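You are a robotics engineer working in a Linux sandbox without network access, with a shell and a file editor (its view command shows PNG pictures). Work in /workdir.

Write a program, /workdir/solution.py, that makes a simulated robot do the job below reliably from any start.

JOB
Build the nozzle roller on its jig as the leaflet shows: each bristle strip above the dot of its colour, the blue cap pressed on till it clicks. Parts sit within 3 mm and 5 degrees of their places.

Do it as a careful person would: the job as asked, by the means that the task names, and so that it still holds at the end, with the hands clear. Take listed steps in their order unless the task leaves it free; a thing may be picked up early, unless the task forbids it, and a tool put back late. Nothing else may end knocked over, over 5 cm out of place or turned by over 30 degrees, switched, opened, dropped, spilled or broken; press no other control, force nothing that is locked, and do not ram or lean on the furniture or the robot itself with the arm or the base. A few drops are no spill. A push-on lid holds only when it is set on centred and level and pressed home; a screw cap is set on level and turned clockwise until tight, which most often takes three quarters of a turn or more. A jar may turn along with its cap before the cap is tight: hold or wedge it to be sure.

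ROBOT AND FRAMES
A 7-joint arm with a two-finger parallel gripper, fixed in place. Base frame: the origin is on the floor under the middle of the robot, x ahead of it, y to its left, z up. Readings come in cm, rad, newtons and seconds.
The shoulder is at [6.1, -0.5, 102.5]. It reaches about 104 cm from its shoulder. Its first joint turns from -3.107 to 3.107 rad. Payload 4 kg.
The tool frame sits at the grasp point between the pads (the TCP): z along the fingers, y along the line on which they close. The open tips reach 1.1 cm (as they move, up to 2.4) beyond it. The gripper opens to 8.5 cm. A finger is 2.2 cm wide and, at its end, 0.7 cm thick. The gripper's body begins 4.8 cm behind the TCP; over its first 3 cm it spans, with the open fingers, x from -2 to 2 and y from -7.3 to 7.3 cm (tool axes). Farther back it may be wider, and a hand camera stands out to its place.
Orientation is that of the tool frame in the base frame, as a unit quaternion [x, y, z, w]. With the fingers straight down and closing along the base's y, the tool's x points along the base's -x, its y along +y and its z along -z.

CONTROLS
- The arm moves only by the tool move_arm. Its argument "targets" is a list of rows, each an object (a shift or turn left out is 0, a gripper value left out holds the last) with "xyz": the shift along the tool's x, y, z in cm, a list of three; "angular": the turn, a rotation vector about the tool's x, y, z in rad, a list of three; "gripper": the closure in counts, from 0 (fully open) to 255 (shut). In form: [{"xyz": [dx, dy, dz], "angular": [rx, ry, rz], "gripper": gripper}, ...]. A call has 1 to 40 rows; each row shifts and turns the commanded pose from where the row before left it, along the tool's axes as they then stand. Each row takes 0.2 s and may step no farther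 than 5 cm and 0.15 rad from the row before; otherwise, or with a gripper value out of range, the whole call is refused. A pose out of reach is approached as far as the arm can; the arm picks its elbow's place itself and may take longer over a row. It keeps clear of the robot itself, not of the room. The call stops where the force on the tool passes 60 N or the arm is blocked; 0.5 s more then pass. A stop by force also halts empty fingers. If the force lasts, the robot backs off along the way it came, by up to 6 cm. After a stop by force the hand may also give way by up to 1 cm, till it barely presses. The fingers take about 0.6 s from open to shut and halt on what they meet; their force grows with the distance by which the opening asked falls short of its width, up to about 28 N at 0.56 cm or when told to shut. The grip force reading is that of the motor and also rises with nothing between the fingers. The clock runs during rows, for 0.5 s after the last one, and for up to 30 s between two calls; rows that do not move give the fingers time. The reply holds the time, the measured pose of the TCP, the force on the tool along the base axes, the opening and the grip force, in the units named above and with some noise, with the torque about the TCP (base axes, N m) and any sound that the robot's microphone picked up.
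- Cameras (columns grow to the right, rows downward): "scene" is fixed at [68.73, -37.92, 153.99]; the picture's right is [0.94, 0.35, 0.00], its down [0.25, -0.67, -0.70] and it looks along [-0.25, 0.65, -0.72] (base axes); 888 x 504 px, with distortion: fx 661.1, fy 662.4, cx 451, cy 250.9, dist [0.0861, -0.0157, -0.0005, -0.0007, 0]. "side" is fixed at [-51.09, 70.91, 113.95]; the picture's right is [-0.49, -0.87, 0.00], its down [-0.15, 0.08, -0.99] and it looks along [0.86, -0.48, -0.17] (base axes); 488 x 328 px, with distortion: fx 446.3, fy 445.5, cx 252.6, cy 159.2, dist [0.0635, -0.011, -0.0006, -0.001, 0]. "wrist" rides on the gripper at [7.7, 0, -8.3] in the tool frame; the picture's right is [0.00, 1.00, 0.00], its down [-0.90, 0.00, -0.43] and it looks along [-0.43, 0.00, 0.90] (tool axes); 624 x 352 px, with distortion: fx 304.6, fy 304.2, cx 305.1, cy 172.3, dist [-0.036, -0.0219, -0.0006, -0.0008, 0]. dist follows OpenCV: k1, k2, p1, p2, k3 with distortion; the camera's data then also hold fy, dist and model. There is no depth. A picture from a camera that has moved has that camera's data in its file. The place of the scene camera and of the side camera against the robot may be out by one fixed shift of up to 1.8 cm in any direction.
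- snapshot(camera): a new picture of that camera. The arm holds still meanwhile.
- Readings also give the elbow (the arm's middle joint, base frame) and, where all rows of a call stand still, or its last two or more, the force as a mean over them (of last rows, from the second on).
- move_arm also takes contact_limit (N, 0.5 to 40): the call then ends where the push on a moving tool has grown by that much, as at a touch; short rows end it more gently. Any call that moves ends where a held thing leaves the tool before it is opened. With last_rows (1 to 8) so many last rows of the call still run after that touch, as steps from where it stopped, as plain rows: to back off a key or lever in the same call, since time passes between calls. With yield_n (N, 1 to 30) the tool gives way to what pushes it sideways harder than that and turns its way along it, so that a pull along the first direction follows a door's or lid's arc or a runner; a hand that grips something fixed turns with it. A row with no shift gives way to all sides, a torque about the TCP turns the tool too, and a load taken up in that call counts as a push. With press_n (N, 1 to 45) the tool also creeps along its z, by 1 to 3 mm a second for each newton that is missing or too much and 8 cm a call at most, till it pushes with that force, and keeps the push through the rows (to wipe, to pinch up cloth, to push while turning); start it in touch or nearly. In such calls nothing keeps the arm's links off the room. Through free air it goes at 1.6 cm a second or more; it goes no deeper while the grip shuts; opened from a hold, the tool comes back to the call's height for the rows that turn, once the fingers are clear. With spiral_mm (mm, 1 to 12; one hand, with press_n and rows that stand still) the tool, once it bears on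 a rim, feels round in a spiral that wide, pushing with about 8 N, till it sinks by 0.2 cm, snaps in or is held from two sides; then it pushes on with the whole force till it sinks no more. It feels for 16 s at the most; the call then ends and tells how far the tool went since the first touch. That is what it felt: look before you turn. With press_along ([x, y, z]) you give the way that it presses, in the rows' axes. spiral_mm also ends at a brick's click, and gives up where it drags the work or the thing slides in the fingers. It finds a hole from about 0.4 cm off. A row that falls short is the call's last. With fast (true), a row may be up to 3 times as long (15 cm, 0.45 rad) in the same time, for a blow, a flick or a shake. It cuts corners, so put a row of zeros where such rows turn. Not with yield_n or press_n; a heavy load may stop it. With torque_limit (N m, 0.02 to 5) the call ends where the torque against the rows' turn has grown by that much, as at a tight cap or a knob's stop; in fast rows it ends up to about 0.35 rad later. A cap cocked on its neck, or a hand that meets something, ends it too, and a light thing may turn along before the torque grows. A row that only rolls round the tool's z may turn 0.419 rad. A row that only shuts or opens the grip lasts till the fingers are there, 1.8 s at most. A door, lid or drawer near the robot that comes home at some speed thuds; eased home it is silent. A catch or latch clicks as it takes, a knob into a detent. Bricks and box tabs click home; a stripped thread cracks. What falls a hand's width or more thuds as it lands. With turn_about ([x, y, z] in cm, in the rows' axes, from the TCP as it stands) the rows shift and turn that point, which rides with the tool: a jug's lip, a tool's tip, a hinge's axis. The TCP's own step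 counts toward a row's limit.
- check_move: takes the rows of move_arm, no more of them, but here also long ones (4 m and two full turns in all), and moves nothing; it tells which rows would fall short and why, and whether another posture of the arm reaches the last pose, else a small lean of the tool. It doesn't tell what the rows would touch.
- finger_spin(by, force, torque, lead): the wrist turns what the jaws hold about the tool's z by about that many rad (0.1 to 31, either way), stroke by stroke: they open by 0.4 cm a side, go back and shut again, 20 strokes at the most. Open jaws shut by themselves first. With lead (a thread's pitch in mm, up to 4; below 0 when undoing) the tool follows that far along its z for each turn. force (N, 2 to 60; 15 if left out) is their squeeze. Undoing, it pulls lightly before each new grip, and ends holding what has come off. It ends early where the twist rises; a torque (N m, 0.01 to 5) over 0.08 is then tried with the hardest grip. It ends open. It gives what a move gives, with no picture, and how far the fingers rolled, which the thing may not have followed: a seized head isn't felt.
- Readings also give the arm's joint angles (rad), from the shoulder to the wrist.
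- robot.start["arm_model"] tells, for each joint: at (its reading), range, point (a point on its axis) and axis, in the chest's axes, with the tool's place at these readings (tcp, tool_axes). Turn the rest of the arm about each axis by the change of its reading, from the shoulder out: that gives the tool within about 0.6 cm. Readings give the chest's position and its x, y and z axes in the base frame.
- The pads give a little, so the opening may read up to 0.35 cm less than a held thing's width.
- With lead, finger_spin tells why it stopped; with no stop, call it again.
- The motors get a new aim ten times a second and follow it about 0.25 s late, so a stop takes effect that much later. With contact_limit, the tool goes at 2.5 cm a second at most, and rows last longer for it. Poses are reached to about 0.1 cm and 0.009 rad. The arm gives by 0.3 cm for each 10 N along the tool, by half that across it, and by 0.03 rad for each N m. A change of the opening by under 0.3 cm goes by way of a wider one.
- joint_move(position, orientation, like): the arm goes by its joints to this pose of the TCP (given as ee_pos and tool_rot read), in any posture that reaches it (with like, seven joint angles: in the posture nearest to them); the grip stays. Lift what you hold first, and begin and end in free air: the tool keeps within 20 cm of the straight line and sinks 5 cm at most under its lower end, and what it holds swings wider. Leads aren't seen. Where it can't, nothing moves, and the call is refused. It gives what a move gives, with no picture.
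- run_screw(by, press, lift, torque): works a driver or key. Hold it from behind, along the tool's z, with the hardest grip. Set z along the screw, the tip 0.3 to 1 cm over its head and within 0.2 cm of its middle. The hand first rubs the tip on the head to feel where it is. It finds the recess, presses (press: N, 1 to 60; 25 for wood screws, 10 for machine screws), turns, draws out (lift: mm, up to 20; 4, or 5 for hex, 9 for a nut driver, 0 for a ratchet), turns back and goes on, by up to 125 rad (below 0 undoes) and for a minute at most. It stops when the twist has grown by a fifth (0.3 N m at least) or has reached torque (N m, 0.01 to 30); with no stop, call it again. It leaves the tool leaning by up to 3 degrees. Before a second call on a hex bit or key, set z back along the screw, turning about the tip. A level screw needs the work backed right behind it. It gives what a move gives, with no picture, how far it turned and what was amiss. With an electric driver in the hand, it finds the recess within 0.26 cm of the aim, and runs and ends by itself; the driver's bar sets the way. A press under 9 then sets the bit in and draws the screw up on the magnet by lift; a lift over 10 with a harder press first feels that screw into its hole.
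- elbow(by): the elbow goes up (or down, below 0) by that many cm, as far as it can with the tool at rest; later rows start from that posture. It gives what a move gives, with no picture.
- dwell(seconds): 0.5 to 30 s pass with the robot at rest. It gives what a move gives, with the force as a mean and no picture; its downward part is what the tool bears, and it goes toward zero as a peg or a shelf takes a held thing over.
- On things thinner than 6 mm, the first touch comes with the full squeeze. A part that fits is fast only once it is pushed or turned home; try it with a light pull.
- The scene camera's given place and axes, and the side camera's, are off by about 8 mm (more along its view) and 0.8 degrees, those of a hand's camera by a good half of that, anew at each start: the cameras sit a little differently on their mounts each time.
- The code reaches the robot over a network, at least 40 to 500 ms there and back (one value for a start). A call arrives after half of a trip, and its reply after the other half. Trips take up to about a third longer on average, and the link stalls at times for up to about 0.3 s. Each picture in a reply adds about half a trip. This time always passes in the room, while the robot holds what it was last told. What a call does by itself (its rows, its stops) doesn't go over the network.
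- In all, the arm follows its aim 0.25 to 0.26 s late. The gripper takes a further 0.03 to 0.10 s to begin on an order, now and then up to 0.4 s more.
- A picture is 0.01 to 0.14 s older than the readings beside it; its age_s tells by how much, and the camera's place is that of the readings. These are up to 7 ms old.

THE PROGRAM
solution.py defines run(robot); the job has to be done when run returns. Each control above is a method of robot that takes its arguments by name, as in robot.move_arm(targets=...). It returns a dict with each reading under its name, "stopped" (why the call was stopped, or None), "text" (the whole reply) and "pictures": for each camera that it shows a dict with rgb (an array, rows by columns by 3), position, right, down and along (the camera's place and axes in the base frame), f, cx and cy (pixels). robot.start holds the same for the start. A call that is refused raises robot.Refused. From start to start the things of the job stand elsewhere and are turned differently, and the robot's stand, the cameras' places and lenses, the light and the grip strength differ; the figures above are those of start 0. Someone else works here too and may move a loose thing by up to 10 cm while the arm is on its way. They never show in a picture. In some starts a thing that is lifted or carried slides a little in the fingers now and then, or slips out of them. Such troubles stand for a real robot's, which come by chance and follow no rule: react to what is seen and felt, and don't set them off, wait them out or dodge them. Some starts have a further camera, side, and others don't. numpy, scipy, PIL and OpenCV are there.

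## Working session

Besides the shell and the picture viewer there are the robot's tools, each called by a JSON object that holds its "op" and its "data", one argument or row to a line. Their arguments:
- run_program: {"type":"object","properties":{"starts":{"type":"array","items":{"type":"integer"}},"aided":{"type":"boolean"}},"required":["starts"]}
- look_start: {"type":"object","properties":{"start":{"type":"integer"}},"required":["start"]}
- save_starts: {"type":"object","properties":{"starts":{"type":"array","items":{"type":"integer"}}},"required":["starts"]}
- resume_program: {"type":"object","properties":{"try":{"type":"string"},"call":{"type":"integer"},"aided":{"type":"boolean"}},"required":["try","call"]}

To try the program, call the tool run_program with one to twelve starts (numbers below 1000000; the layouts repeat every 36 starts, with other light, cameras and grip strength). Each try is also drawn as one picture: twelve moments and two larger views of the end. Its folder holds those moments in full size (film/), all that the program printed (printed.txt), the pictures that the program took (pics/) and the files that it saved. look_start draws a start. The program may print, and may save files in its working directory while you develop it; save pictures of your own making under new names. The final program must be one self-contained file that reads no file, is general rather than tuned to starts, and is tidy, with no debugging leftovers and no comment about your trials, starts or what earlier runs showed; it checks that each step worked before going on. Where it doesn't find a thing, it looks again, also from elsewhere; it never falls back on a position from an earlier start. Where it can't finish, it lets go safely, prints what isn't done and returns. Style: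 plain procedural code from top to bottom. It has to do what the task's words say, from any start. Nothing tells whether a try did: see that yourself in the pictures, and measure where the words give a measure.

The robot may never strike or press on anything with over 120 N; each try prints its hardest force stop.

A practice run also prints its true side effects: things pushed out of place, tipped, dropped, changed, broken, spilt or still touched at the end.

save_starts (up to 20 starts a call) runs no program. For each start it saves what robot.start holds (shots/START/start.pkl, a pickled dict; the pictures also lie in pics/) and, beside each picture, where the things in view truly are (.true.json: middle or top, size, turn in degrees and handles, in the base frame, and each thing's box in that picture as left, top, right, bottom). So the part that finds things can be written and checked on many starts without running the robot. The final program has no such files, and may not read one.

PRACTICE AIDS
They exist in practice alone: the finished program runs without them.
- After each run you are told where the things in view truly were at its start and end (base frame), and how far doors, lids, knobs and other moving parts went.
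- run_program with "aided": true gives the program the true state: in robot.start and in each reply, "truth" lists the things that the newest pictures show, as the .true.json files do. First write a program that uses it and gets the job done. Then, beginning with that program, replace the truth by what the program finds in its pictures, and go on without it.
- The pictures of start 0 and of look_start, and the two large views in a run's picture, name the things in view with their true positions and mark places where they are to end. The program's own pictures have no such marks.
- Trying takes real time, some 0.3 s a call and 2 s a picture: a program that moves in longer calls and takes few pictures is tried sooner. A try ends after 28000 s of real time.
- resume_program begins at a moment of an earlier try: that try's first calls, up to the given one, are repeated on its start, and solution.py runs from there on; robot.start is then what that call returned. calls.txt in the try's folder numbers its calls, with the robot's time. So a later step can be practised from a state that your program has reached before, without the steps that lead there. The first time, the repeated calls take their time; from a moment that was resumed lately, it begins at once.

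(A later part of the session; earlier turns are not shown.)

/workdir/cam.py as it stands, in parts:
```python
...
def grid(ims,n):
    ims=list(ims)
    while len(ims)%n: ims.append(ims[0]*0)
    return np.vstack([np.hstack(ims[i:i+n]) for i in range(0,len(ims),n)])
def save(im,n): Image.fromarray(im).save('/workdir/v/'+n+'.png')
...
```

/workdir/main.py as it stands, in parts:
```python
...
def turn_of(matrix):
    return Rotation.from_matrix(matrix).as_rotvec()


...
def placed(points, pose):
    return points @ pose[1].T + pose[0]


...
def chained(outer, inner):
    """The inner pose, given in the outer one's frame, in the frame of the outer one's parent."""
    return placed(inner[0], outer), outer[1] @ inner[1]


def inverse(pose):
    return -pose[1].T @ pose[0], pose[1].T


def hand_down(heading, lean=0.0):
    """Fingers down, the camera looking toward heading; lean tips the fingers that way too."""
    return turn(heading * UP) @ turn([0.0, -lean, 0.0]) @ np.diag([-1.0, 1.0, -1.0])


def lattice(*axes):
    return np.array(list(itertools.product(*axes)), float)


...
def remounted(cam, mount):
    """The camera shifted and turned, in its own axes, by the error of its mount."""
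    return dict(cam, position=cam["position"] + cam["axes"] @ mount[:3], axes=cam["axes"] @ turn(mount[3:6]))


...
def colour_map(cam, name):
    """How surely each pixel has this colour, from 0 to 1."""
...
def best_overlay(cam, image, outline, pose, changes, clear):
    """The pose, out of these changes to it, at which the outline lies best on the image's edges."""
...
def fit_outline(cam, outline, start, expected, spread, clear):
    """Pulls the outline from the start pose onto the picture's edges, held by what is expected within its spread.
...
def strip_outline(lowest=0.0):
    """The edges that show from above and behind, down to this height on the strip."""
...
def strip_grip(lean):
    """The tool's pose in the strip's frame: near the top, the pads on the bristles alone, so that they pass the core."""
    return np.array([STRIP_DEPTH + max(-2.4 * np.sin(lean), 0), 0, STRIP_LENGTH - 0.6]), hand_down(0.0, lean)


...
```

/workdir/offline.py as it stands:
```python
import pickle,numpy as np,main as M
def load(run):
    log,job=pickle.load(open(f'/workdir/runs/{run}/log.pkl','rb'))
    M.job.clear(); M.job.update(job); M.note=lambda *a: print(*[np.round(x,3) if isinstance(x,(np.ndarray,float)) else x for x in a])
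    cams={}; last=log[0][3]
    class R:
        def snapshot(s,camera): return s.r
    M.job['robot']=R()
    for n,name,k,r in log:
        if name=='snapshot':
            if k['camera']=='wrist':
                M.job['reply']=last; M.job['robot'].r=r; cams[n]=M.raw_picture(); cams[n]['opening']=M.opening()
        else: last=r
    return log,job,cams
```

{"op": "run_program", "data": {
  "starts": [3,17,24,31]
}}

```text
start 3: the program ran to its end; ended at 115 s after 71 calls; force stops 0; side effects: none; picture: runs/011_start3/film.png
truly, at the start (base frame, cm): yellow bristle strip middle [48.4, 30.8, 78.5], turned -45.0 degrees; green bristle strip middle [55.5, 37.8, 78.5], turned -45.0 degrees; yellow bristle strip middle [59.0, 41.4, 78.5], turned -45.0 degrees; green bristle strip middle [52.0, 34.3, 78.5], turned -45.0 degrees; red thread guard middle [68.7, 18.3, 72.4], turned 108.0 degrees; white toothed pulley middle [65.3, 9.3, 72.6], turned 114.0 degrees; sealed bearing middle [55.2, 22.3, 72.4], turned 24.0 degrees; blue bearing cap middle [56.5, 28.9, 72.9], turned 13.0 degrees; red belt middle [26.1, 49.4, 74.1], turned -45.0 degrees; electric cross screwdriver middle [45.2, 65.0, 87.9], turned -45.0 degrees; red scrap tray middle [40.9, 45.1, 73.2], turned -45.0 degrees; cross head screw middle [28.1, 62.9, 78.1], turned -45.0 degrees
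truly, at the end (base frame, cm): yellow bristle strip middle [64.9, 31.2, 80.1], turned 135.0 degrees; green bristle strip middle [55.5, 37.8, 78.5], turned -45.0 degrees; yellow bristle strip middle [59.0, 41.4, 78.5], turned -45.0 degrees; green bristle strip middle [52.0, 34.3, 78.5], turned -45.0 degrees; red thread guard middle [68.7, 18.3, 72.4], turned 108.0 degrees; white toothed pulley middle [65.3, 9.3, 72.6], turned 114.0 degrees; sealed bearing middle [55.2, 22.3, 72.4], turned 24.0 degrees; blue bearing cap middle [56.5, 28.9, 72.9], turned 13.0 degrees; leaflet middle [77.5, 42.5, 86.8], turned -40.0 degrees; red scrap tray middle [40.9, 45.1, 73.2], turned -45.0 degrees; electric cross screwdriver middle [45.2, 65.0, 87.9], turned -45.0 degrees; way bar (green end pushed in: it drives in; red: o middle [45.5, 65.3, 82.8], slid to -0.5 (shut -0.5, open 0.5); electric cross screwdriver shaft middle [45.1, 64.9, 77.5], turned to 0.0 degrees (shut 0.0, open 360.0)
truly, parts that move: way bar (green end pushed in: it drives in; red: o slides from -5 (shut) to 5 (open) mm: -5 at the start, -5 to -5 on the way, -5 at the end; electric cross screwdriver shaft turns from 0 (shut) to 360 (open) degrees: 0 at the start, 0 to 0 on the way, 0 at the end
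Traceback (most recent call last):
  File "solution.py", line 946, in run
    _run(_Spy(robot))
    ~~~~^^^^^^^^^^^^^
  File "solution.py", line 922, in run
    fit_strips()
    ~~~~~~~~~~^^
  File "solution.py", line 913, in fit_strips
    need(home and strip_shows(picture(), colour, slot), f"a {colour} strip is not seated")
    ~~~~^^^^^^^^^^^^^^^^^^^^^^^^^^^^^^^^^^^^^^^^^^^^^^^^^^^^^^^^^^^^^^^^^^^^^^^^^^^^^^^^^^
  File "solution.py", line 44, in need
    raise RuntimeError(trouble)
RuntimeError: a yellow strip is not seated

start 17: the program ran to its end; ended at 273 s after 155 calls; force stops 0; side effects: none; picture: runs/011_start17/film.png
truly, at the start (base frame, cm): yellow bristle strip middle [23.7, -34.3, 78.5], turned -135.0 degrees; green bristle strip middle [30.8, -41.4, 78.5], turned -135.0 degrees; yellow bristle strip middle [34.3, -44.9, 78.5], turned -135.0 degrees; green bristle strip middle [27.2, -37.8, 78.5], turned -135.0 degrees; red thread guard middle [6.2, -50.0, 72.4], turned -151.0 degrees; white toothed pulley middle [9.5, -56.5, 72.6], turned -143.0 degrees; sealed bearing middle [23.6, -27.2, 72.4], turned 129.0 degrees; blue bearing cap middle [17.0, -62.3, 72.9], turned 117.0 degrees; electric cross screwdriver middle [57.9, -31.0, 87.9], turned -135.0 degrees; red scrap tray middle [38.0, -26.7, 73.2], turned -135.0 degrees
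truly, at the end (base frame, cm): yellow bristle strip middle [24.1, -50.8, 80.2], turned 45.0 degrees; green bristle strip middle [21.2, -50.9, 80.1], turned 135.0 degrees; yellow bristle strip middle [21.2, -53.8, 80.2], turned -135.0 degrees; green bristle strip middle [24.2, -53.8, 80.2], turned -45.0 degrees; red thread guard middle [6.2, -50.0, 72.4], turned -151.0 degrees; white toothed pulley middle [9.5, -56.5, 72.6], turned -143.0 degrees; sealed bearing middle [23.6, -27.2, 72.4], turned 129.0 degrees; blue bearing cap middle [17.0, -62.3, 72.9], turned 117.0 degrees; leaflet middle [42.3, -60.8, 86.8], turned -136.0 degrees; red scrap tray middle [38.0, -26.7, 73.2], turned -135.0 degrees; electric cross screwdriver middle [57.9, -31.0, 87.9], turned -135.0 degrees; way bar (green end pushed in: it drives in; red: o middle [58.2, -31.4, 82.8], slid to -0.5 (shut -0.5, open 0.5)
truly, parts that move: way bar (green end pushed in: it drives in; red: o slides from -5 (shut) to 5 (open) mm: -5 at the start, -5 to -5 on the way, -5 at the end; electric cross screwdriver shaft turns from 0 (shut) to 360 (open) degrees: 0 at the start, 0 to 0 on the way, 0 at the end

start 24: the program ran to its end; ended at 139 s after 80 calls; force stops 0; side effects: none; picture: runs/011_start24/film.png
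truly, at the start (base frame, cm): yellow bristle strip middle [52.0, 20.1, 78.5], turned -45.0 degrees; green bristle strip middle [59.1, 27.2, 78.5], turned -45.0 degrees; yellow bristle strip middle [62.6, 30.8, 78.5], turned -45.0 degrees; green bristle strip middle [55.5, 23.7, 78.5], turned -45.0 degrees; red thread guard middle [60.6, 10.2, 72.4], turned 30.0 degrees; white toothed pulley middle [64.4, 23.7, 72.6], turned -153.0 degrees; sealed bearing middle [68.6, 31.9, 72.4], turned -2.0 degrees; blue bearing cap middle [73.7, 9.3, 72.9], turned -43.0 degrees; electric cross screwdriver middle [48.7, 54.4, 87.9], turned -45.0 degrees; red belt middle [29.6, 38.8, 74.1], turned -45.0 degrees; cross head screw middle [31.6, 52.3, 78.1], turned -45.0 degrees; way bar (green end pushed in: it drives in; red: o middle [49.1, 54.7, 82.8], slid to -0.5 (shut -0.5, open 0.5); cross head screw middle [34.0, 56.6, 78.1], turned -45.0 degrees; red scrap tray middle [44.4, 34.5, 73.2], turned -45.0 degrees; grey sole plate middle [24.6, 58.1, 78.6], turned -45.0 degrees; purple roller middle [14.1, 49.8, 74.3], turned -45.0 degrees
truly, at the end (base frame, cm): yellow bristle strip middle [68.5, 20.6, 80.2], turned 135.0 degrees; green bristle strip middle [59.1, 27.2, 78.5], turned -45.0 degrees; yellow bristle strip middle [71.5, 17.6, 80.2], turned -45.0 degrees; green bristle strip middle [55.5, 23.7, 78.5], turned -45.0 degrees; red thread guard middle [60.6, 10.2, 72.4], turned 30.0 degrees; white toothed pulley middle [64.4, 23.7, 72.6], turned -153.0 degrees; sealed bearing middle [68.6, 31.9, 72.4], turned -2.0 degrees; blue bearing cap middle [73.7, 9.3, 72.9], turned -43.0 degrees; leaflet middle [82.0, 34.9, 86.8], turned -45.0 degrees; red scrap tray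 middle [44.4, 34.5, 73.2], turned -45.0 degrees; electric cross screwdriver middle [48.7, 54.4, 87.9], turned -45.0 degrees
truly, parts that move: way bar (green end pushed in: it drives in; red: o slides from -5 (shut) to 5 (open) mm: -5 at the start, -5 to -5 on the way, -5 at the end; electric cross screwdriver shaft turns from 0 (shut) to 360 (open) degrees: 0 at the start, 0 to 0 on the way, 0 at the end
Traceback (most recent call last):
  File "solution.py", line 946, in run
    _run(_Spy(robot))
    ~~~~^^^^^^^^^^^^^
  File "solution.py", line 922, in run
    fit_strips()
    ~~~~~~~~~~^^
  File "solution.py", line 913, in fit_strips
    need(home and strip_shows(picture(), colour, slot), f"a {colour} strip is not seated")
    ~~~~^^^^^^^^^^^^^^^^^^^^^^^^^^^^^^^^^^^^^^^^^^^^^^^^^^^^^^^^^^^^^^^^^^^^^^^^^^^^^^^^^^
  File "solution.py", line 44, in need
    raise RuntimeError(trouble)
RuntimeError: a yellow strip is not seated

start 31: the program ran to its end; ended at 253 s after 124 calls; force stops 0; side effects: none; picture: runs/011_start31/film.png
truly, at the start (base frame, cm): yellow bristle strip middle [48.4, 47.0, 78.5], turned -135.0 degrees; green bristle strip middle [55.5, 39.9, 78.5], turned -135.0 degrees; yellow bristle strip middle [59.0, 36.4, 78.5], turned -135.0 degrees; green bristle strip middle [52.0, 43.5, 78.5], turned -135.0 degrees; red thread guard middle [31.2, 32.6, 72.4], turned 90.0 degrees; white toothed pulley middle [38.4, 24.3, 72.6], turned 95.0 degrees; sealed bearing middle [45.5, 3.8, 72.4], turned -108.0 degrees; blue bearing cap middle [23.0, 31.8, 72.9], turned -24.0 degrees
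truly, at the end (base frame, cm): yellow bristle strip middle [48.9, 30.5, 80.2], turned 45.0 degrees; green bristle strip middle [45.9, 30.4, 80.2], turned 135.0 degrees; yellow bristle strip middle [45.9, 27.6, 80.2], turned -135.0 degrees; green bristle strip middle [48.8, 27.5, 80.2], turned -45.0 degrees; red thread guard middle [31.2, 32.6, 72.4], turned 90.0 degrees; white toothed pulley middle [38.4, 24.3, 72.6], turned 95.0 degrees; sealed bearing middle [45.5, 3.8, 72.4], turned -108.0 degrees; blue bearing cap middle [23.0, 31.8, 72.9], turned -24.0 degrees; leaflet middle [63.5, 22.7, 86.8], turned -141.0 degrees; red scrap tray middle [62.8, 54.6, 73.2], turned -135.0 degrees; electric cross screwdriver middle [82.7, 50.3, 87.9], turned -135.0 degrees; way bar (green end pushed in: it drives in; red: o middle [83.0, 49.9, 82.8], slid to -0.5 (shut -0.5, open 0.5)
truly, parts that move: way bar (green end pushed in: it drives in; red: o slides from -5 (shut) to 5 (open) mm: -5 at the start, -5 to -5 on the way, -5 at the end; electric cross screwdriver shaft turns from 0 (shut) to 360 (open) degrees: 0 at the start, 0 to 0 on the way, 0 at the end
```

```bash
cd /workdir; for s in 3 17 24 31; do echo == $s; grep -v 'strip yellow\|strip green\|leaflet\|tray\|^ \|^Runt\|^$' runs/011_start$s/notes.txt; done
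```

```text
== 3
[18 30s] jig 757 0.187 [ 0.501 -0.307 -0.223 -0.004 -0.002 -0.001 66.45  29.641 71.955  0.785]
[22 40s] take 0 yellow [0.    0.052 0.   ] [np.float64(18.0), np.float64(16.4), np.float64(1.2), np.float64(5.0)]
[26 52s] rack fit 0.76 [ 0.02  -0.064 -0.001] [-0.01   0.     0.002]
[37 66s] gripped 0.39 [0.2, -0.4, -0.5]
[40 76s] hand fit 0.571 [0.022 0.028 0.009] [ 0.004  0.061 -0.   ]
[42 78s] hand fit 0.643 [-0.051  0.007  0.   ] [0.    0.001 0.   ]
[56 94s] aimed [0.003 0.073 0.22 ] [-0.003  0.003 -0.006]
[57 96s] depth 1.13 [ 0.017 -0.026 -1.13 ] [ 0.637 -0.353  0.1  ]
[58 98s] slid 9.884 [ 0.037 -0.063 -2.116] [ 0.707 -0.565 -3.   ]
[60 101s] slid 9.755 [ 0.097 -0.11  -2.245] [ 2.333  0.779 -4.   ]
[62 103s] slid 9.754 [ 0.072 -0.091 -2.246] [ 1.98 -0.14 -3.2 ]
[64 105s] slid 9.577 [ 0.093 -0.071 -2.423] [ 0.707  0.425 -3.4  ]
[66 108s] slid 9.543 [ 0.102 -0.091 -2.457] [ 1.698 -0.989 -2.9  ]
[68 110s] slid 9.337 [ 0.164 -0.1   -2.663] [ 0.495 -0.212 -4.7  ]
[71 115s] CRASH Traceback (most recent call last):
== 17
[18 30s] jig 760 0.213 [  0.154  -0.515  -0.265  -0.012   0.003   0.     22.621 -52.369  71.95   -0.785]
[22 40s] take 0 yellow [0. 0. 0.] [np.float64(12.8), np.float64(15.0), np.float64(12.4), np.float64(17.0)]
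[25 46s] rack fit 0.82 [ 0.038  0.135 -0.001] [ 0.006 -0.    -0.004]
[28 51s] gripped 0.39 [-0.3, 0.5, 0.3]
[31 62s] hand fit 0.804 [-0.082 -0.016  0.009] [ 0.    -0.007 -0.   ]
[33 65s] depth -0.318 [-0.042  0.116  0.318] [0.212 0.071 0.2  ]
[36 68s] hand fit 0.643 [ 0.044 -0.036  0.011] [-0.003  0.013  0.   ]
[42 76s] aimed [-0.006 -0.012  0.161] [ 0.     0.007 -0.001]
[43 79s] depth 1.293 [ 0.015 -0.077 -1.293] [ 1.485 -1.202  0.8  ]
[44 84s] slid -0.216 [ -0.014  -0.004 -12.216] [2.687 1.556 1.   ]
[47 88s] take 1 yellow [0. 0. 0.] [np.float64(17.6), np.float64(16.0), np.float64(9.7), np.float64(14.1)]
[50 96s] rack fit 0.84 [ 0.035  0.061 -0.002] [-0.002  0.    -0.001]
[54 103s] gripped 0.38 [0.0, -0.3, 0.0]
[57 110s] hand fit 0.875 [ 0.066  0.037 -0.002] [ 0.001  0.001 -0.   ]
[72 128s] aimed [0.044 0.02  0.206] [ 0.    -0.001  0.   ]
[73 131s] depth 1.234 [ 0.1    0.006 -1.234] [ 0.071  0.636 -0.3  ]
[74 136s] slid 0.013 [ -0.019   0.033 -11.987] [-0.566  0.424  0.1  ]
[77 140s] take 2 green [0. 0. 0.] [np.float64(17.4), np.float64(19.4), np.float64(8.5), np.float64(12.8)]
[80 145s] rack fit 0.9 [ 0.096  0.055 -0.001] [ 0.003  0.    -0.001]
[83 151s] gripped 0.38 [-0.3, -0.7, 0.2]
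[87 165s] hand fit 0.839 [ 0.052 -0.035  0.001] [ 0.002 -0.005 -0.   ]
[89 169s] aimed [-0.002 -0.022  0.152] [ 0.004 -0.004  0.006]
[90 172s] depth 1.188 [ 0.068  0.021 -1.188] [-0.141 -0.283 -0.9  ]
[91 177s] slid -0.019 [  0.056   0.007 -12.019] [-0.071 -0.495  0.6  ]
[94 181s] take 3 green [0. 0. 0.] [np.float64(22.1), np.float64(20.4), np.float64(13.7), np.float64(18.4)]
[98 192s] rack fit 0.82 [ 0.09  -0.001 -0.002] [-0.001 -0.     0.001]
[101 198s] gripped 0.39 [-0.2, 0.9, -0.4]
[104 205s] hand fit 0.804 [-0.083  0.029 -0.002] [-0.002  0.001  0.   ]
[107 210s] depth -0.353 [ 0.033 -0.072  0.353] [-0.     0.141 -0.3  ]
[110 213s] hand fit 0.839 [ 0.09  -0.036  0.006] [-0.001  0.015  0.   ]
[112 215s] hand fit 0.839 [0.003 0.037 0.007] [-0.001 -0.     0.   ]
[114 218s] depth -0.322 [-0.012 -0.059  0.322] [-0.071  0.354  0.2  ]
[117 221s] hand fit 0.804 [0.142 0.008 0.014] [0.002 0.01  0.   ]
[129 236s] aimed [0.017 0.01  0.205] [-0.007  0.008 -0.004]
[130 238s] depth 0.668 [ 0.032 -0.03  -0.668] [ 0.354 -0.212  0.3  ]
[133 241s] hand fit 0.821 [-0.213 -0.005 -0.004] [ 0.    -0.028  0.   ]
[135 243s] hand fit 0.821 [ 0.023  0.035 -0.004] [-0.     0.002  0.   ]
[150 261s] aimed [-0.019 -0.008  0.15 ] [-0.    -0.003 -0.002]
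[151 264s] depth 1.2 [ 0.066  0.006 -1.2  ] [ 0.424 -0.566 -0.7  ]
[152 270s] slid 0.01 [ -0.018   0.028 -11.99 ] [-0.141 -0.424  0.2  ]
== 24
[18 28s] jig 743 0.213 [-0.34  -0.035 -0.338 -0.     0.003  0.003 70.06  19.129 71.927  0.784]
[22 38s] take 0 yellow [0. 0. 0.] [np.float64(20.2), np.float64(18.4), np.float64(1.6), np.float64(5.5)]
[26 50s] rack fit 0.88 [ 0.003 -0.034  0.001] [-0.002  0.    -0.003]
[30 56s] gripped 0.41 [-0.6, -0.5, -0.6]
[33 66s] hand fit 0.804 [ 0.004 -0.09   0.001] [-0.004 -0.001 -0.001]
[47 81s] aimed [-0.008  0.035  0.224] [-0.005 -0.006 -0.   ]
[48 84s] depth 1.042 [ 0.084 -0.001 -1.042] [-0.071  0.212 -0.3  ]
[49 89s] slid -0.019 [  0.071  -0.074 -12.019] [-1.202 -0.072  5.9  ]
[52 92s] take 1 yellow [ 0.    -0.157  0.   ] [np.float64(7.8), np.float64(6.4), np.float64(1.1), np.float64(4.8)]
[55 100s] rack fit 0.9 [0.055 0.032 0.001] [-0.001  0.    -0.004]
[57 104s] gripped 0.42 [-0.1, -0.5, -0.3]
[60 111s] hand fit 0.875 [-0.011  0.082 -0.008] [ 0.003 -0.005 -0.   ]
[75 127s] aimed [-0.075 -0.015  0.196] [-0.003 -0.006 -0.001]
[76 130s] depth 1.144 [ 0.045  0.091 -1.144] [ 0.072 -0.778 -0.3  ]
[77 135s] slid 0.003 [  0.001   0.007 -11.997] [ 2.406 -1.412  4.4  ]
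[80 139s] CRASH Traceback (most recent call last):
== 31
[18 34s] jig 761 0.222 [ 0.031 -0.241  0.186  0.    -0.009  0.007 47.392 28.959 71.919 -0.785]
[22 44s] take 0 yellow [0. 0. 0.] [np.float64(9.1), np.float64(7.7), np.float64(12.2), np.float64(16.8)]
[25 53s] rack fit 0.78 [-0.175 -0.12   0.001] [-0.008  0.     0.003]
[28 60s] gripped 0.41 [0.3, 0.9, 0.0]
[31 70s] hand fit 0.768 [ 0.029 -0.045 -0.005] [-0.002 -0.001 -0.001]
[45 90s] aimed [-0.092  0.004  0.277] [-0.    -0.004  0.002]
[46 93s] depth 1.323 [ 0.     0.04  -1.323] [ 0.071 -0.212  0.   ]
[47 99s] slid 0.007 [  0.021  -0.01  -11.993] [0.071 0.212 1.3  ]
[50 103s] take 1 yellow [0. 0. 0.] [np.float64(8.0), np.float64(6.6), np.float64(17.9), np.float64(21.3)]
[53 112s] rack fit 0.78 [-0.064  0.065  0.001] [-0.007  0.     0.   ]
[60 123s] gripped 0.38 [-0.6, 0.7, -1.4]
[63 131s] hand fit 0.875 [ 0.086  0.04  -0.007] [-0.003 -0.006  0.   ]
[77 151s] aimed [-0.006  0.061  0.23 ] [-0.005 -0.004  0.003]
[78 154s] depth 1.18 [-0.027  0.026 -1.18 ] [-0.495  0.637 -0.2  ]
[79 160s] slid -0.01 [ -0.056  -0.059 -12.01 ] [ 0.212 -0.354  0.9  ]
[82 164s] take 2 green [0. 0. 0.] [np.float64(8.9), np.float64(7.5), np.float64(14.5), np.float64(19.2)]
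[85 170s] rack fit 0.94 [ 0.096  0.081 -0.002] [-0.004 -0.    -0.001]
[89 177s] gripped 0.41 [0.0, 0.6, -0.5]
[92 186s] hand fit 0.839 [ 0.052 -0.025  0.002] [-0.001 -0.001 -0.   ]
[94 190s] aimed [ 0.009 -0.016  0.259] [-0.002  0.001  0.001]
[95 193s] depth 1.291 [-0.005 -0.016 -1.291] [-0.283 -0.707 -0.3  ]
[96 198s] slid 0.005 [ -0.02   -0.018 -11.995] [-0.354 -0.636  3.1  ]
[99 202s] take 3 green [0. 0. 0.] [np.float64(8.6), np.float64(7.1), np.float64(15.5), np.float64(20.3)]
[102 209s] rack fit 0.94 [ 0.149  0.062 -0.001] [-0.003  0.    -0.   ]
[107 218s] gripped 0.39 [-0.8, -0.1, -0.1]
[110 226s] hand fit 0.768 [-0.073  0.013 -0.002] [-0.005 -0.009 -0.   ]
[119 240s] aimed [-0.013  0.012  0.233] [-0.004 -0.006 -0.001]
[120 243s] depth 1.127 [-0.049  0.005 -1.127] [-0.424  0.142  0.1  ]
[121 248s] slid 0.001 [ -0.047   0.062 -11.999] [1.132 0.424 0.8  ]
```

```bash
cd /workdir; cat > u8.py <<'E'
from offline import *
import cam as C,cv2
np.set_printoptions(linewidth=200,precision=3,suppress=True)
ims=[]
log,job,cams=load('011_start3')
for n in (26,40,42,71): ims.append(cams[n]['rgb'])
def show(log,a,b):
    for n,name,k,r in log:
        if a<=n<=b and name=='move_arm':
            R=M.Rotation.from_quat(r['tool_rot']).as_matrix()
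            print(n,len(k['targets']),(R@np.sum([t.get('xyz',[0,0,0]) for t in k['targets']],0)).round(3),r['ee_pos'],r['ft_force'],r['grip_width'],(r['stopped'] or '')[:20])
show(log,27,58)
log,job,cams=load('011_start24')
for n in (80,): ims.append(cams[n]['rgb'])
log,job,cams=load('011_start17')
show(log,128,131)
C.save(C.grid([cv2.resize(np.clip(i[60:330,245:365],0,255).astype(np.uint8),None,fx=2.3,fy=2.3,interpolation=cv2.INTER_CUBIC) for i in ims],5),'a')
E
python3 u8.py
```

```text
Traceback (most recent call last):
  File "/workdir/u8.py", line 6, in <module>
    for n in (26,40,42,71): ims.append(cams[n]['rgb'])
                                       ~~~~^^^
KeyError: 71
```

View /workdir/v/a.png

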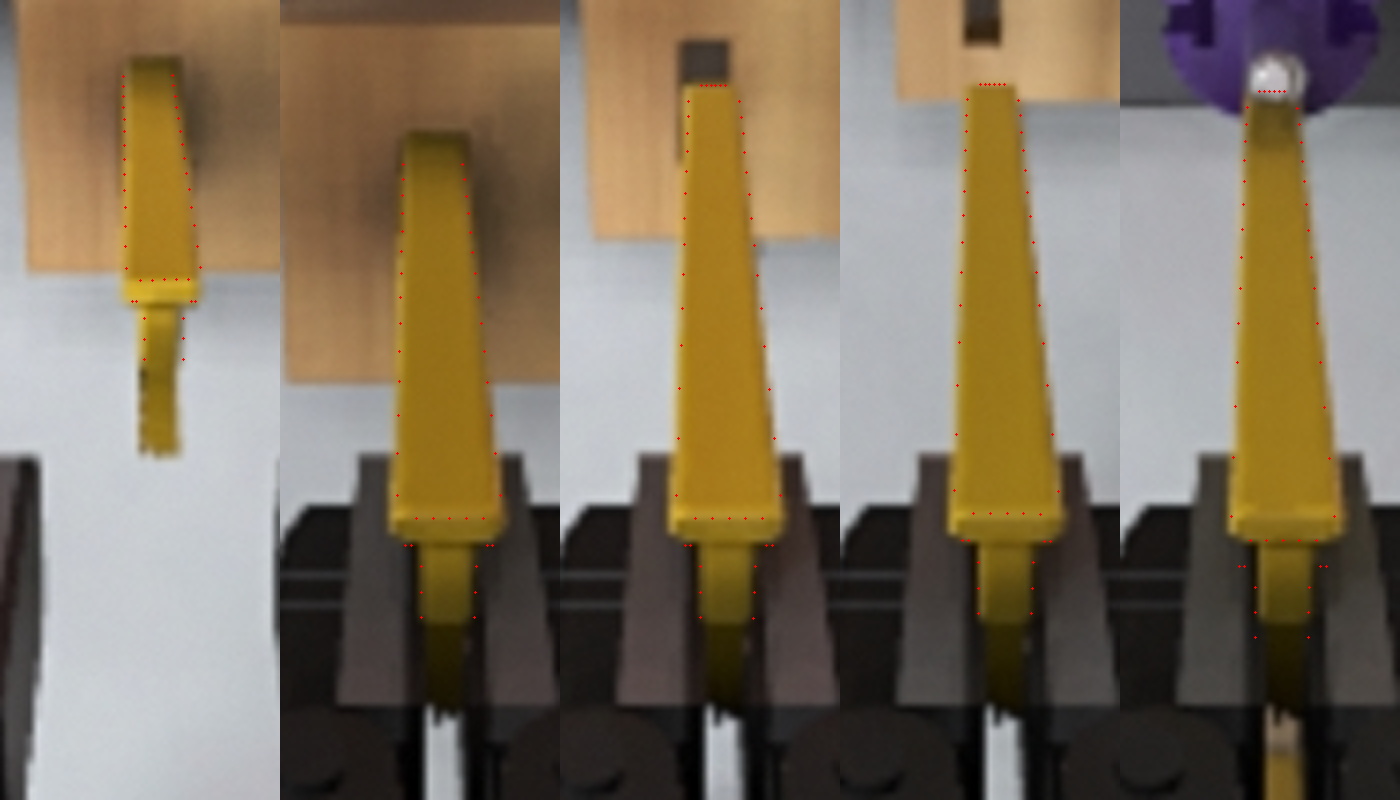

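```bash
cd /workdir; rm v/a.png; sed -i 's/(26,40,42,71)/(26,40,42)/; s/ims\],5)/ims],4)/' u8.py; python3 u8.py
```

```text
27 8 [ 0.     0.    -3.556] [49.13, 29.83, 83.74] [-0.2, -0.1, -0.1] 2.38 
28 2 [0.111 0.01  0.08 ] [49.38, 29.83, 83.88] [-1.4, 0.7, -0.5] 2.38 
29 2 [-0.064  0.01  -0.018] [49.22, 29.85, 83.85] [0.2, -0.3, -0.1] 2.38 
30 2 [ 0.048 -0.004  0.003] [49.22, 29.85, 83.85] [-0.2, -0.9, -0.3] 2.38 
31 2 [ 0.048 -0.004  0.003] [49.38, 29.79, 83.83] [0.5, 0.1, -0.3] 2.38 
32 2 [-0.064  0.038  0.017] [49.32, 29.9, 83.85] [-0.7, -0.1, 0.8] 2.38 
33 2 [-0.022 -0.039  0.003] [49.27, 29.77, 83.84] [-0.6, 0.0, 0.0] 2.38 
34 2 [0.013 0.052 0.01 ] [49.27, 29.77, 83.83] [-0.4, -0.8, -0.1] 2.38 
35 2 [0.013 0.052 0.017] [49.23, 29.87, 83.85] [-0.1, -1.1, 0.4] 2.38 
36 2 [ 0.041 -0.018  0.003] [49.32, 29.89, 83.92] [0.5, 0.0, -0.2] 2.38 
37 3 [0. 0. 0.] [49.31, 29.89, 83.91] [0.2, -0.4, -0.5] 0.39 
38 6 [-0.   0.   5.1] [49.25, 30.0, 89.01] [0.1, 0.0, -0.4] 0.39 
39 36 [ 1.362 -8.915  9.467] [63.15, 32.91, 98.55] [-0.4, 0.1, 0.9] 0.39 
41 4 [ 0.501 -0.507 -0.066] [63.64, 32.43, 98.57] [-0.1, 0.3, 0.3] 0.39 
43 4 [ 0.901 -0.914 -0.134] [64.58, 31.53, 98.41] [0.1, -0.2, 0.8] 0.39 
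44 3 [-0.   -0.   -0.58] [64.52, 31.6, 97.77] [-0.5, -0.4, 0.2] 0.39 
45 2 [-0.004 -0.056  0.042] [64.58, 31.46, 97.81] [-0.6, 0.8, -0.2] 0.39 
46 2 [-0.046  0.042  0.014] [64.57, 31.47, 97.81] [0.0, 0.4, -0.5] 0.39 
47 2 [-0.039  0.035  0.014] [64.55, 31.56, 97.78] [0.3, -0.6, -0.8] 0.39 
48 2 [-0.025 -0.028  0.035] [64.47, 31.52, 97.83] [0.9, 0.1, 0.3] 0.39 
49 2 [ 0.031 -0.     0.   ] [64.47, 31.52, 97.8] [-0.1, 0.6, 0.4] 0.39 
50 2 [ 0.031 -0.001  0.021] [64.54, 31.56, 97.88] [-0.5, 0.5, -0.2] 0.39 
51 2 [-0.001 -0.032 -0.032] [64.59, 31.47, 97.79] [0.1, -0.9, -0.5] 0.39 
52 2 [-0.053  0.035  0.028] [64.44, 31.52, 97.92] [-1.1, -0.1, 0.5] 0.39 
53 2 [ 0.052 -0.    -0.063] [64.56, 31.55, 97.83] [0.2, -0.1, 0.4] 0.39 
54 2 [-0.018 -0.028  0.002] [64.56, 31.55, 97.86] [-0.7, 0.4, 0.1] 0.39 
55 2 [-0.032 -0.021 -0.021] [64.48, 31.49, 97.76] [-0.2, 0.0, -0.1] 0.39 
56 2 [0.024 0.021 0.049] [64.46, 31.47, 97.85] [0.4, 0.4, -0.6] 0.39 
57 10 [ 0.   -0.   -1.42] [64.52, 31.55, 96.5] [-0.2, 0.7, 0.1] 0.39 
58 23 [  0.012  -0.029 -11.27 ] [64.52, 31.62, 95.51] [-0.1, 0.9, -3.0] 0.39 stopped in row 4: th
128 2 [-0.036  0.025 -0.081] [20.4, -50.21, 98.43] [-1.4, -0.3, -0.3] 0.39 
129 2 [ 0.022  0.006 -0.025] [20.41, -50.2, 98.4] [0.6, 0.0, 0.0] 0.39 
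130 10 [-0.003  0.001 -1.405] [20.45, -50.17, 97.53] [-0.1, 0.4, 0.3] 0.39 stopped in row 9: th
131 4 [-0.003  0.001  1.668] [20.4, -50.25, 99.28] [0.1, -0.4, 0.0] 0.39 
```

View /workdir/v/a.png

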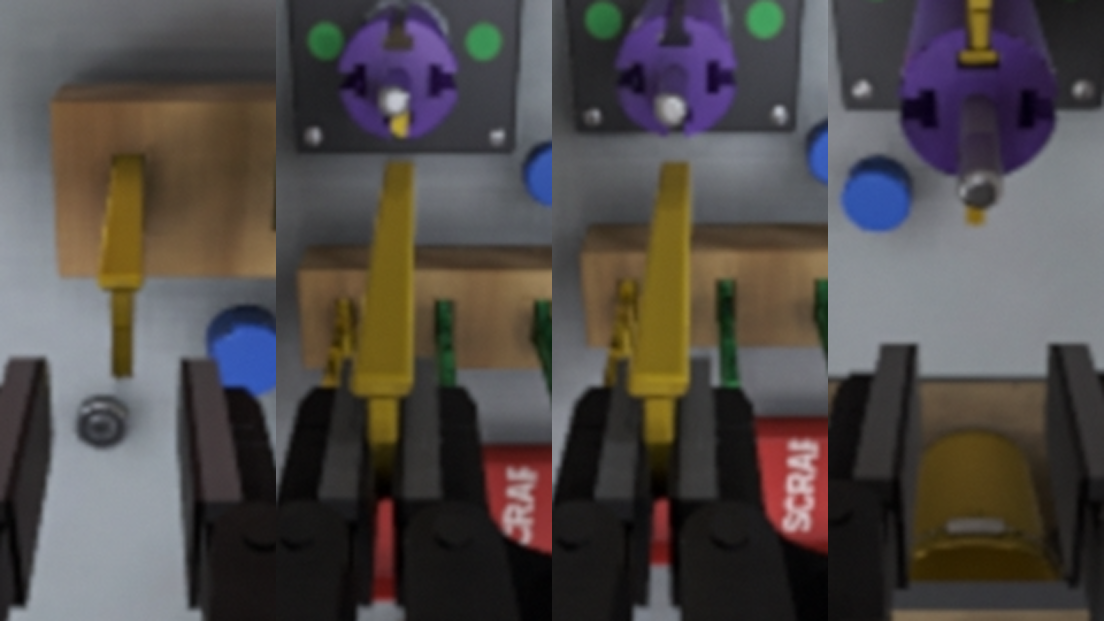

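```bash
cd /workdir; cat > u9.py <<'E'
from offline import *
np.set_printoptions(linewidth=200,precision=3,suppress=True)
log,job,cams=load('011_start31')
cmd=np.zeros(3)
for n,name,k,r in log:
    if 32<=n<=47 and name=='move_arm':
        R=M.Rotation.from_quat(r['tool_rot']).as_matrix()
        cmd+=R@np.sum([t.get('xyz',[0,0,0]) for t in k['targets']],0)
        if n==32: c0=np.array(r['ee_pos'])-cmd
        print(n,r['t'],(cmd+c0).round(2),r['ee_pos'],(r['ee_pos']-cmd-c0).round(2),r['joint angles'],M.turn_of(R@M.hand_down(np.pi/4).T))
print(log[33][3]['text'])
E
python3 u9.py
```

```text
32 72.8 [49.74 31.32 98.23] [49.74, 31.32, 98.23] [0. 0. 0.] [1.192, 0.819, 1.225, 1.276, -0.761, 1.531, -2.421] [ 0.003 -0.001  0.003]
33 74.6 [49.74 31.32 97.6 ] [49.74, 31.28, 97.53] [ 0.   -0.04 -0.07] [1.192, 0.824, 1.22, 1.29, -0.766, 1.517, -2.416] [ 0.003 -0.001  0.003]
34 75.9 [49.71 31.35 97.65] [49.74, 31.27, 97.54] [ 0.03 -0.08 -0.11] [1.192, 0.824, 1.222, 1.29, -0.766, 1.517, -2.416] [ 0.003 -0.001  0.003]
35 77.2 [49.68 31.39 97.7 ] [49.74, 31.31, 97.66] [ 0.06 -0.08 -0.04] [1.192, 0.822, 1.222, 1.288, -0.764, 1.518, -2.416] [ 0.003 -0.001  0.003]
36 78.5 [49.65 31.39 97.66] [49.66, 31.32, 97.66] [ 0.01 -0.07  0.  ] [1.196, 0.822, 1.222, 1.292, -0.764, 1.517, -2.417] [ 0.003 -0.001  0.003]
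37 79.9 [49.68 31.4  97.62] [49.65, 31.31, 97.54] [-0.03 -0.09 -0.08] [1.196, 0.822, 1.222, 1.293, -0.764, 1.515, -2.416] [ 0.003 -0.001  0.003]
38 81.2 [49.71 31.4  97.66] [49.74, 31.3, 97.55] [ 0.03 -0.1  -0.11] [1.192, 0.824, 1.22, 1.29, -0.764, 1.515, -2.416] [ 0.003 -0.001  0.003]
39 82.5 [49.68 31.42 97.7 ] [49.73, 31.29, 97.65] [ 0.05 -0.13 -0.05] [1.192, 0.822, 1.22, 1.288, -0.764, 1.518, -2.416] [ 0.003 -0.001  0.003]
40 83.8 [49.66 31.44 97.66] [49.66, 31.39, 97.64] [ 0.   -0.05 -0.02] [1.194, 0.822, 1.22, 1.288, -0.764, 1.518, -2.419] [ 0.003 -0.001  0.003]
41 85.1 [49.69 31.39 97.64] [49.66, 31.39, 97.64] [-0.03 -0.    0.  ] [1.194, 0.822, 1.22, 1.288, -0.764, 1.518, -2.419] [ 0.003 -0.001  0.003]
42 86.5 [49.71 31.35 97.61] [49.77, 31.33, 97.58] [ 0.06 -0.02 -0.03] [1.192, 0.824, 1.22, 1.288, -0.764, 1.517, -2.417] [ 0.003 -0.001  0.003]
43 87.8 [49.66 31.34 97.63] [49.64, 31.26, 97.58] [-0.02 -0.08 -0.05] [1.196, 0.82, 1.22, 1.295, -0.763, 1.513, -2.416] [ 0.003 -0.001  0.003]
44 89.1 [49.7  31.38 97.64] [49.77, 31.37, 97.59] [ 0.07 -0.01 -0.05] [1.19, 0.824, 1.218, 1.288, -0.764, 1.517, -2.417] [ 0.003 -0.001  0.003]
45 90.4 [49.65 31.35 97.65] [49.63, 31.26, 97.68] [-0.02 -0.09  0.03] [1.196, 0.82, 1.22, 1.293, -0.763, 1.515, -2.417] [ 0.003 -0.001  0.003]
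46 93.3 [49.65 31.35 96.17] [49.67, 31.35, 96.08] [ 0.02  0.   -0.09] [1.201, 0.843, 1.225, 1.321, -0.785, 1.489, -2.398] [ 0.003 -0.001  0.003]
47 99.2 [49.65 31.35 85.1 ] [49.72, 31.33, 85.41] [ 0.07 -0.02  0.31] [1.194, 0.967, 1.141, 1.477, -0.901, 1.279, -2.306] [ 0.003 -0.001  0.003]
t: 74.6
ee_pos: [49.74, 31.28, 97.53]
tool_rot: [-0.384, 0.923, 0.001, 0.001]
ft_force: [0.2, 0.0, -0.5]
moment: [-0.03, 0.02, 0.0]
grip_width: 0.41
grasp_force: 29.9
joint angles: [1.192, 0.824, 1.22, 1.29, -0.766, 1.517, -2.416]
elbow: [18.57, 28.32, 130.58]
joints allow a turn about the tool's z of: [0.698, -6.283]
chest position: [-0.0, 0.0, 102.48]
chest axes: [[1.0, 0.0, 0.0], [0.0, 1.0, 0.0], [0.0, 0.0, 1.0]]
```

```bash
cd /workdir; cat > u10.py <<'E'
from offline import *
import cam as C,cv2,sys
np.set_printoptions(linewidth=200,precision=3,suppress=True)
import re
rng=np.random.default_rng(0)
def run(runs,variants):
  res={v:[] for v in variants}
  for rn in runs:
    log,job,cams=load(rn)
    lean=0
    for line in open(f'runs/{rn}/notes.txt'):
        m=re.match(r'\[(\d+) \d+s\] take \d (\w+) \[\s*(\S+)\s+(\S+)',line)
        if m: colour=m[2]; lean=-float(m[4])
        m=re.match(r'\[(\d+) \d+s\] hand fit',line)
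        if not m: continue
        cam=M.remounted(cams[int(m[1])],job['mount'])
        true=M.chained(cam['pose'],M.inverse(M.strip_grip(lean)))
        ol=M.strip_outline(); clear=np.ones(cam['free'].shape,np.float32)
        changes=np.array([[low,0,0,0,(high-low)/11.9,0] for low,high in M.lattice(np.arange(-3,3.01,0.1),np.arange(-.9,.91,.06))])
        for v,f in variants.items():
            st=M.best_overlay(cam,f(cam,colour),ol,true,changes,clear)
            fo,share=M.fit_outline(cam,ol,st,st,np.array([0.3,0.15,0.03,0.015,0.03,0.004]),clear)
            rel=M.chained(M.inverse(true),fo); r0=M.chained(M.inverse(true),st)
            res[v].append([r0[0][0],M.placed(np.array([0,0,11.9]),r0)[0],rel[0][0],M.placed(np.array([0,0,11.9]),rel)[0],share])
  print(list(res)); print(np.hstack([np.array(r) for r in res.values()]).round(2))
run(sys.argv[1:],{'map':lambda c,k:255*M.colour_map(c,k),'prod':lambda c,k:M.colour_map(c,k)*c['rgb'].max(2),'both':lambda c,k:M.colour_map(c,k)[...,None]*c['rgb']})
E
python3 u10.py 011_start3 011_start17 011_start24 011_start31
```

```text
['map', 'prod', 'both']
[[ 0.2   0.72  0.06  0.75  0.59  1.1  -0.06  0.9  -0.    0.57  0.2  -0.06  0.07 -0.02  0.82]
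 [ 0.2   0.72  0.01  0.73  0.62  1.4  -0.06  1.47 -0.04  0.77  1.5  -0.06  1.48 -0.03  0.75]
 [ 0.   -0.06 -0.05 -0.12  0.77  0.   -0.12 -0.05 -0.12  0.77  0.   -0.18 -0.05 -0.18  0.8 ]
 [ 0.   -0.12 -0.1  -0.18  0.77  0.   -0.18 -0.1  -0.18  0.79  0.   -0.24 -0.1  -0.24  0.79]
 [ 0.2   0.06  0.04  0.05  0.88  0.2   0.06  0.04  0.05  0.88  0.2   0.06  0.04  0.05  0.88]
 [ 0.   -0.12 -0.01 -0.09  0.84  0.   -0.24 -0.01 -0.31  0.77  0.   -0.24 -0.01 -0.31  0.77]
 [-0.1  -0.18 -0.19 -0.2   0.8  -0.1  -0.18 -0.19 -0.2   0.8  -0.1  -0.18 -0.19 -0.2   0.8 ]
 [-0.2  -0.18 -0.2  -0.2   0.84 -0.1  -0.18 -0.2  -0.2   0.84 -0.2  -0.18 -0.2  -0.2   0.84]
 [-0.1  -0.18 -0.19 -0.19  0.84 -0.1  -0.18 -0.19 -0.19  0.84 -0.1  -0.18 -0.19 -0.19  0.84]
 [ 0.   -0.18 -0.15 -0.18  0.84 -0.1  -0.18 -0.15 -0.18  0.84 -0.1  -0.18 -0.15 -0.18  0.84]
 [-0.1  -0.18 -0.15 -0.19  0.82 -0.1  -0.18 -0.15 -0.19  0.82 -0.1  -0.18 -0.15 -0.19  0.82]
 [ 0.   -0.12 -0.13 -0.14  0.84  1.   -0.12  1.03 -0.11  0.62  0.   -0.12 -0.13 -0.14  0.84]
 [ 0.1  -0.12 -0.06 -0.11  0.75  1.1  -0.12  1.09 -0.16  0.64  0.1  -0.18 -0.06 -0.21  0.71]
 [ 0.2  -0.12  0.04 -0.06  0.89  0.2  -0.06  0.03 -0.06  0.89  0.2  -0.06  0.03 -0.06  0.89]
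 [ 0.1  -0.06 -0.04 -0.05  0.75  0.1  -0.06 -0.04 -0.05  0.75  0.1  -0.06 -0.04 -0.05  0.75]
 [ 0.2  -0.06  0.08 -0.    0.88  0.2   0.    0.08 -0.    0.86  0.2   0.    0.08 -0.    0.86]
 [-0.1  -0.   -0.02 -0.02  0.82  0.   -0.   -0.01 -0.02  0.84  0.   -0.   -0.01 -0.02  0.84]
 [ 0.1  -0.12 -0.03 -0.1   0.8   0.   -0.12 -0.03 -0.1   0.79  0.   -0.12 -0.03 -0.1   0.79]]
```

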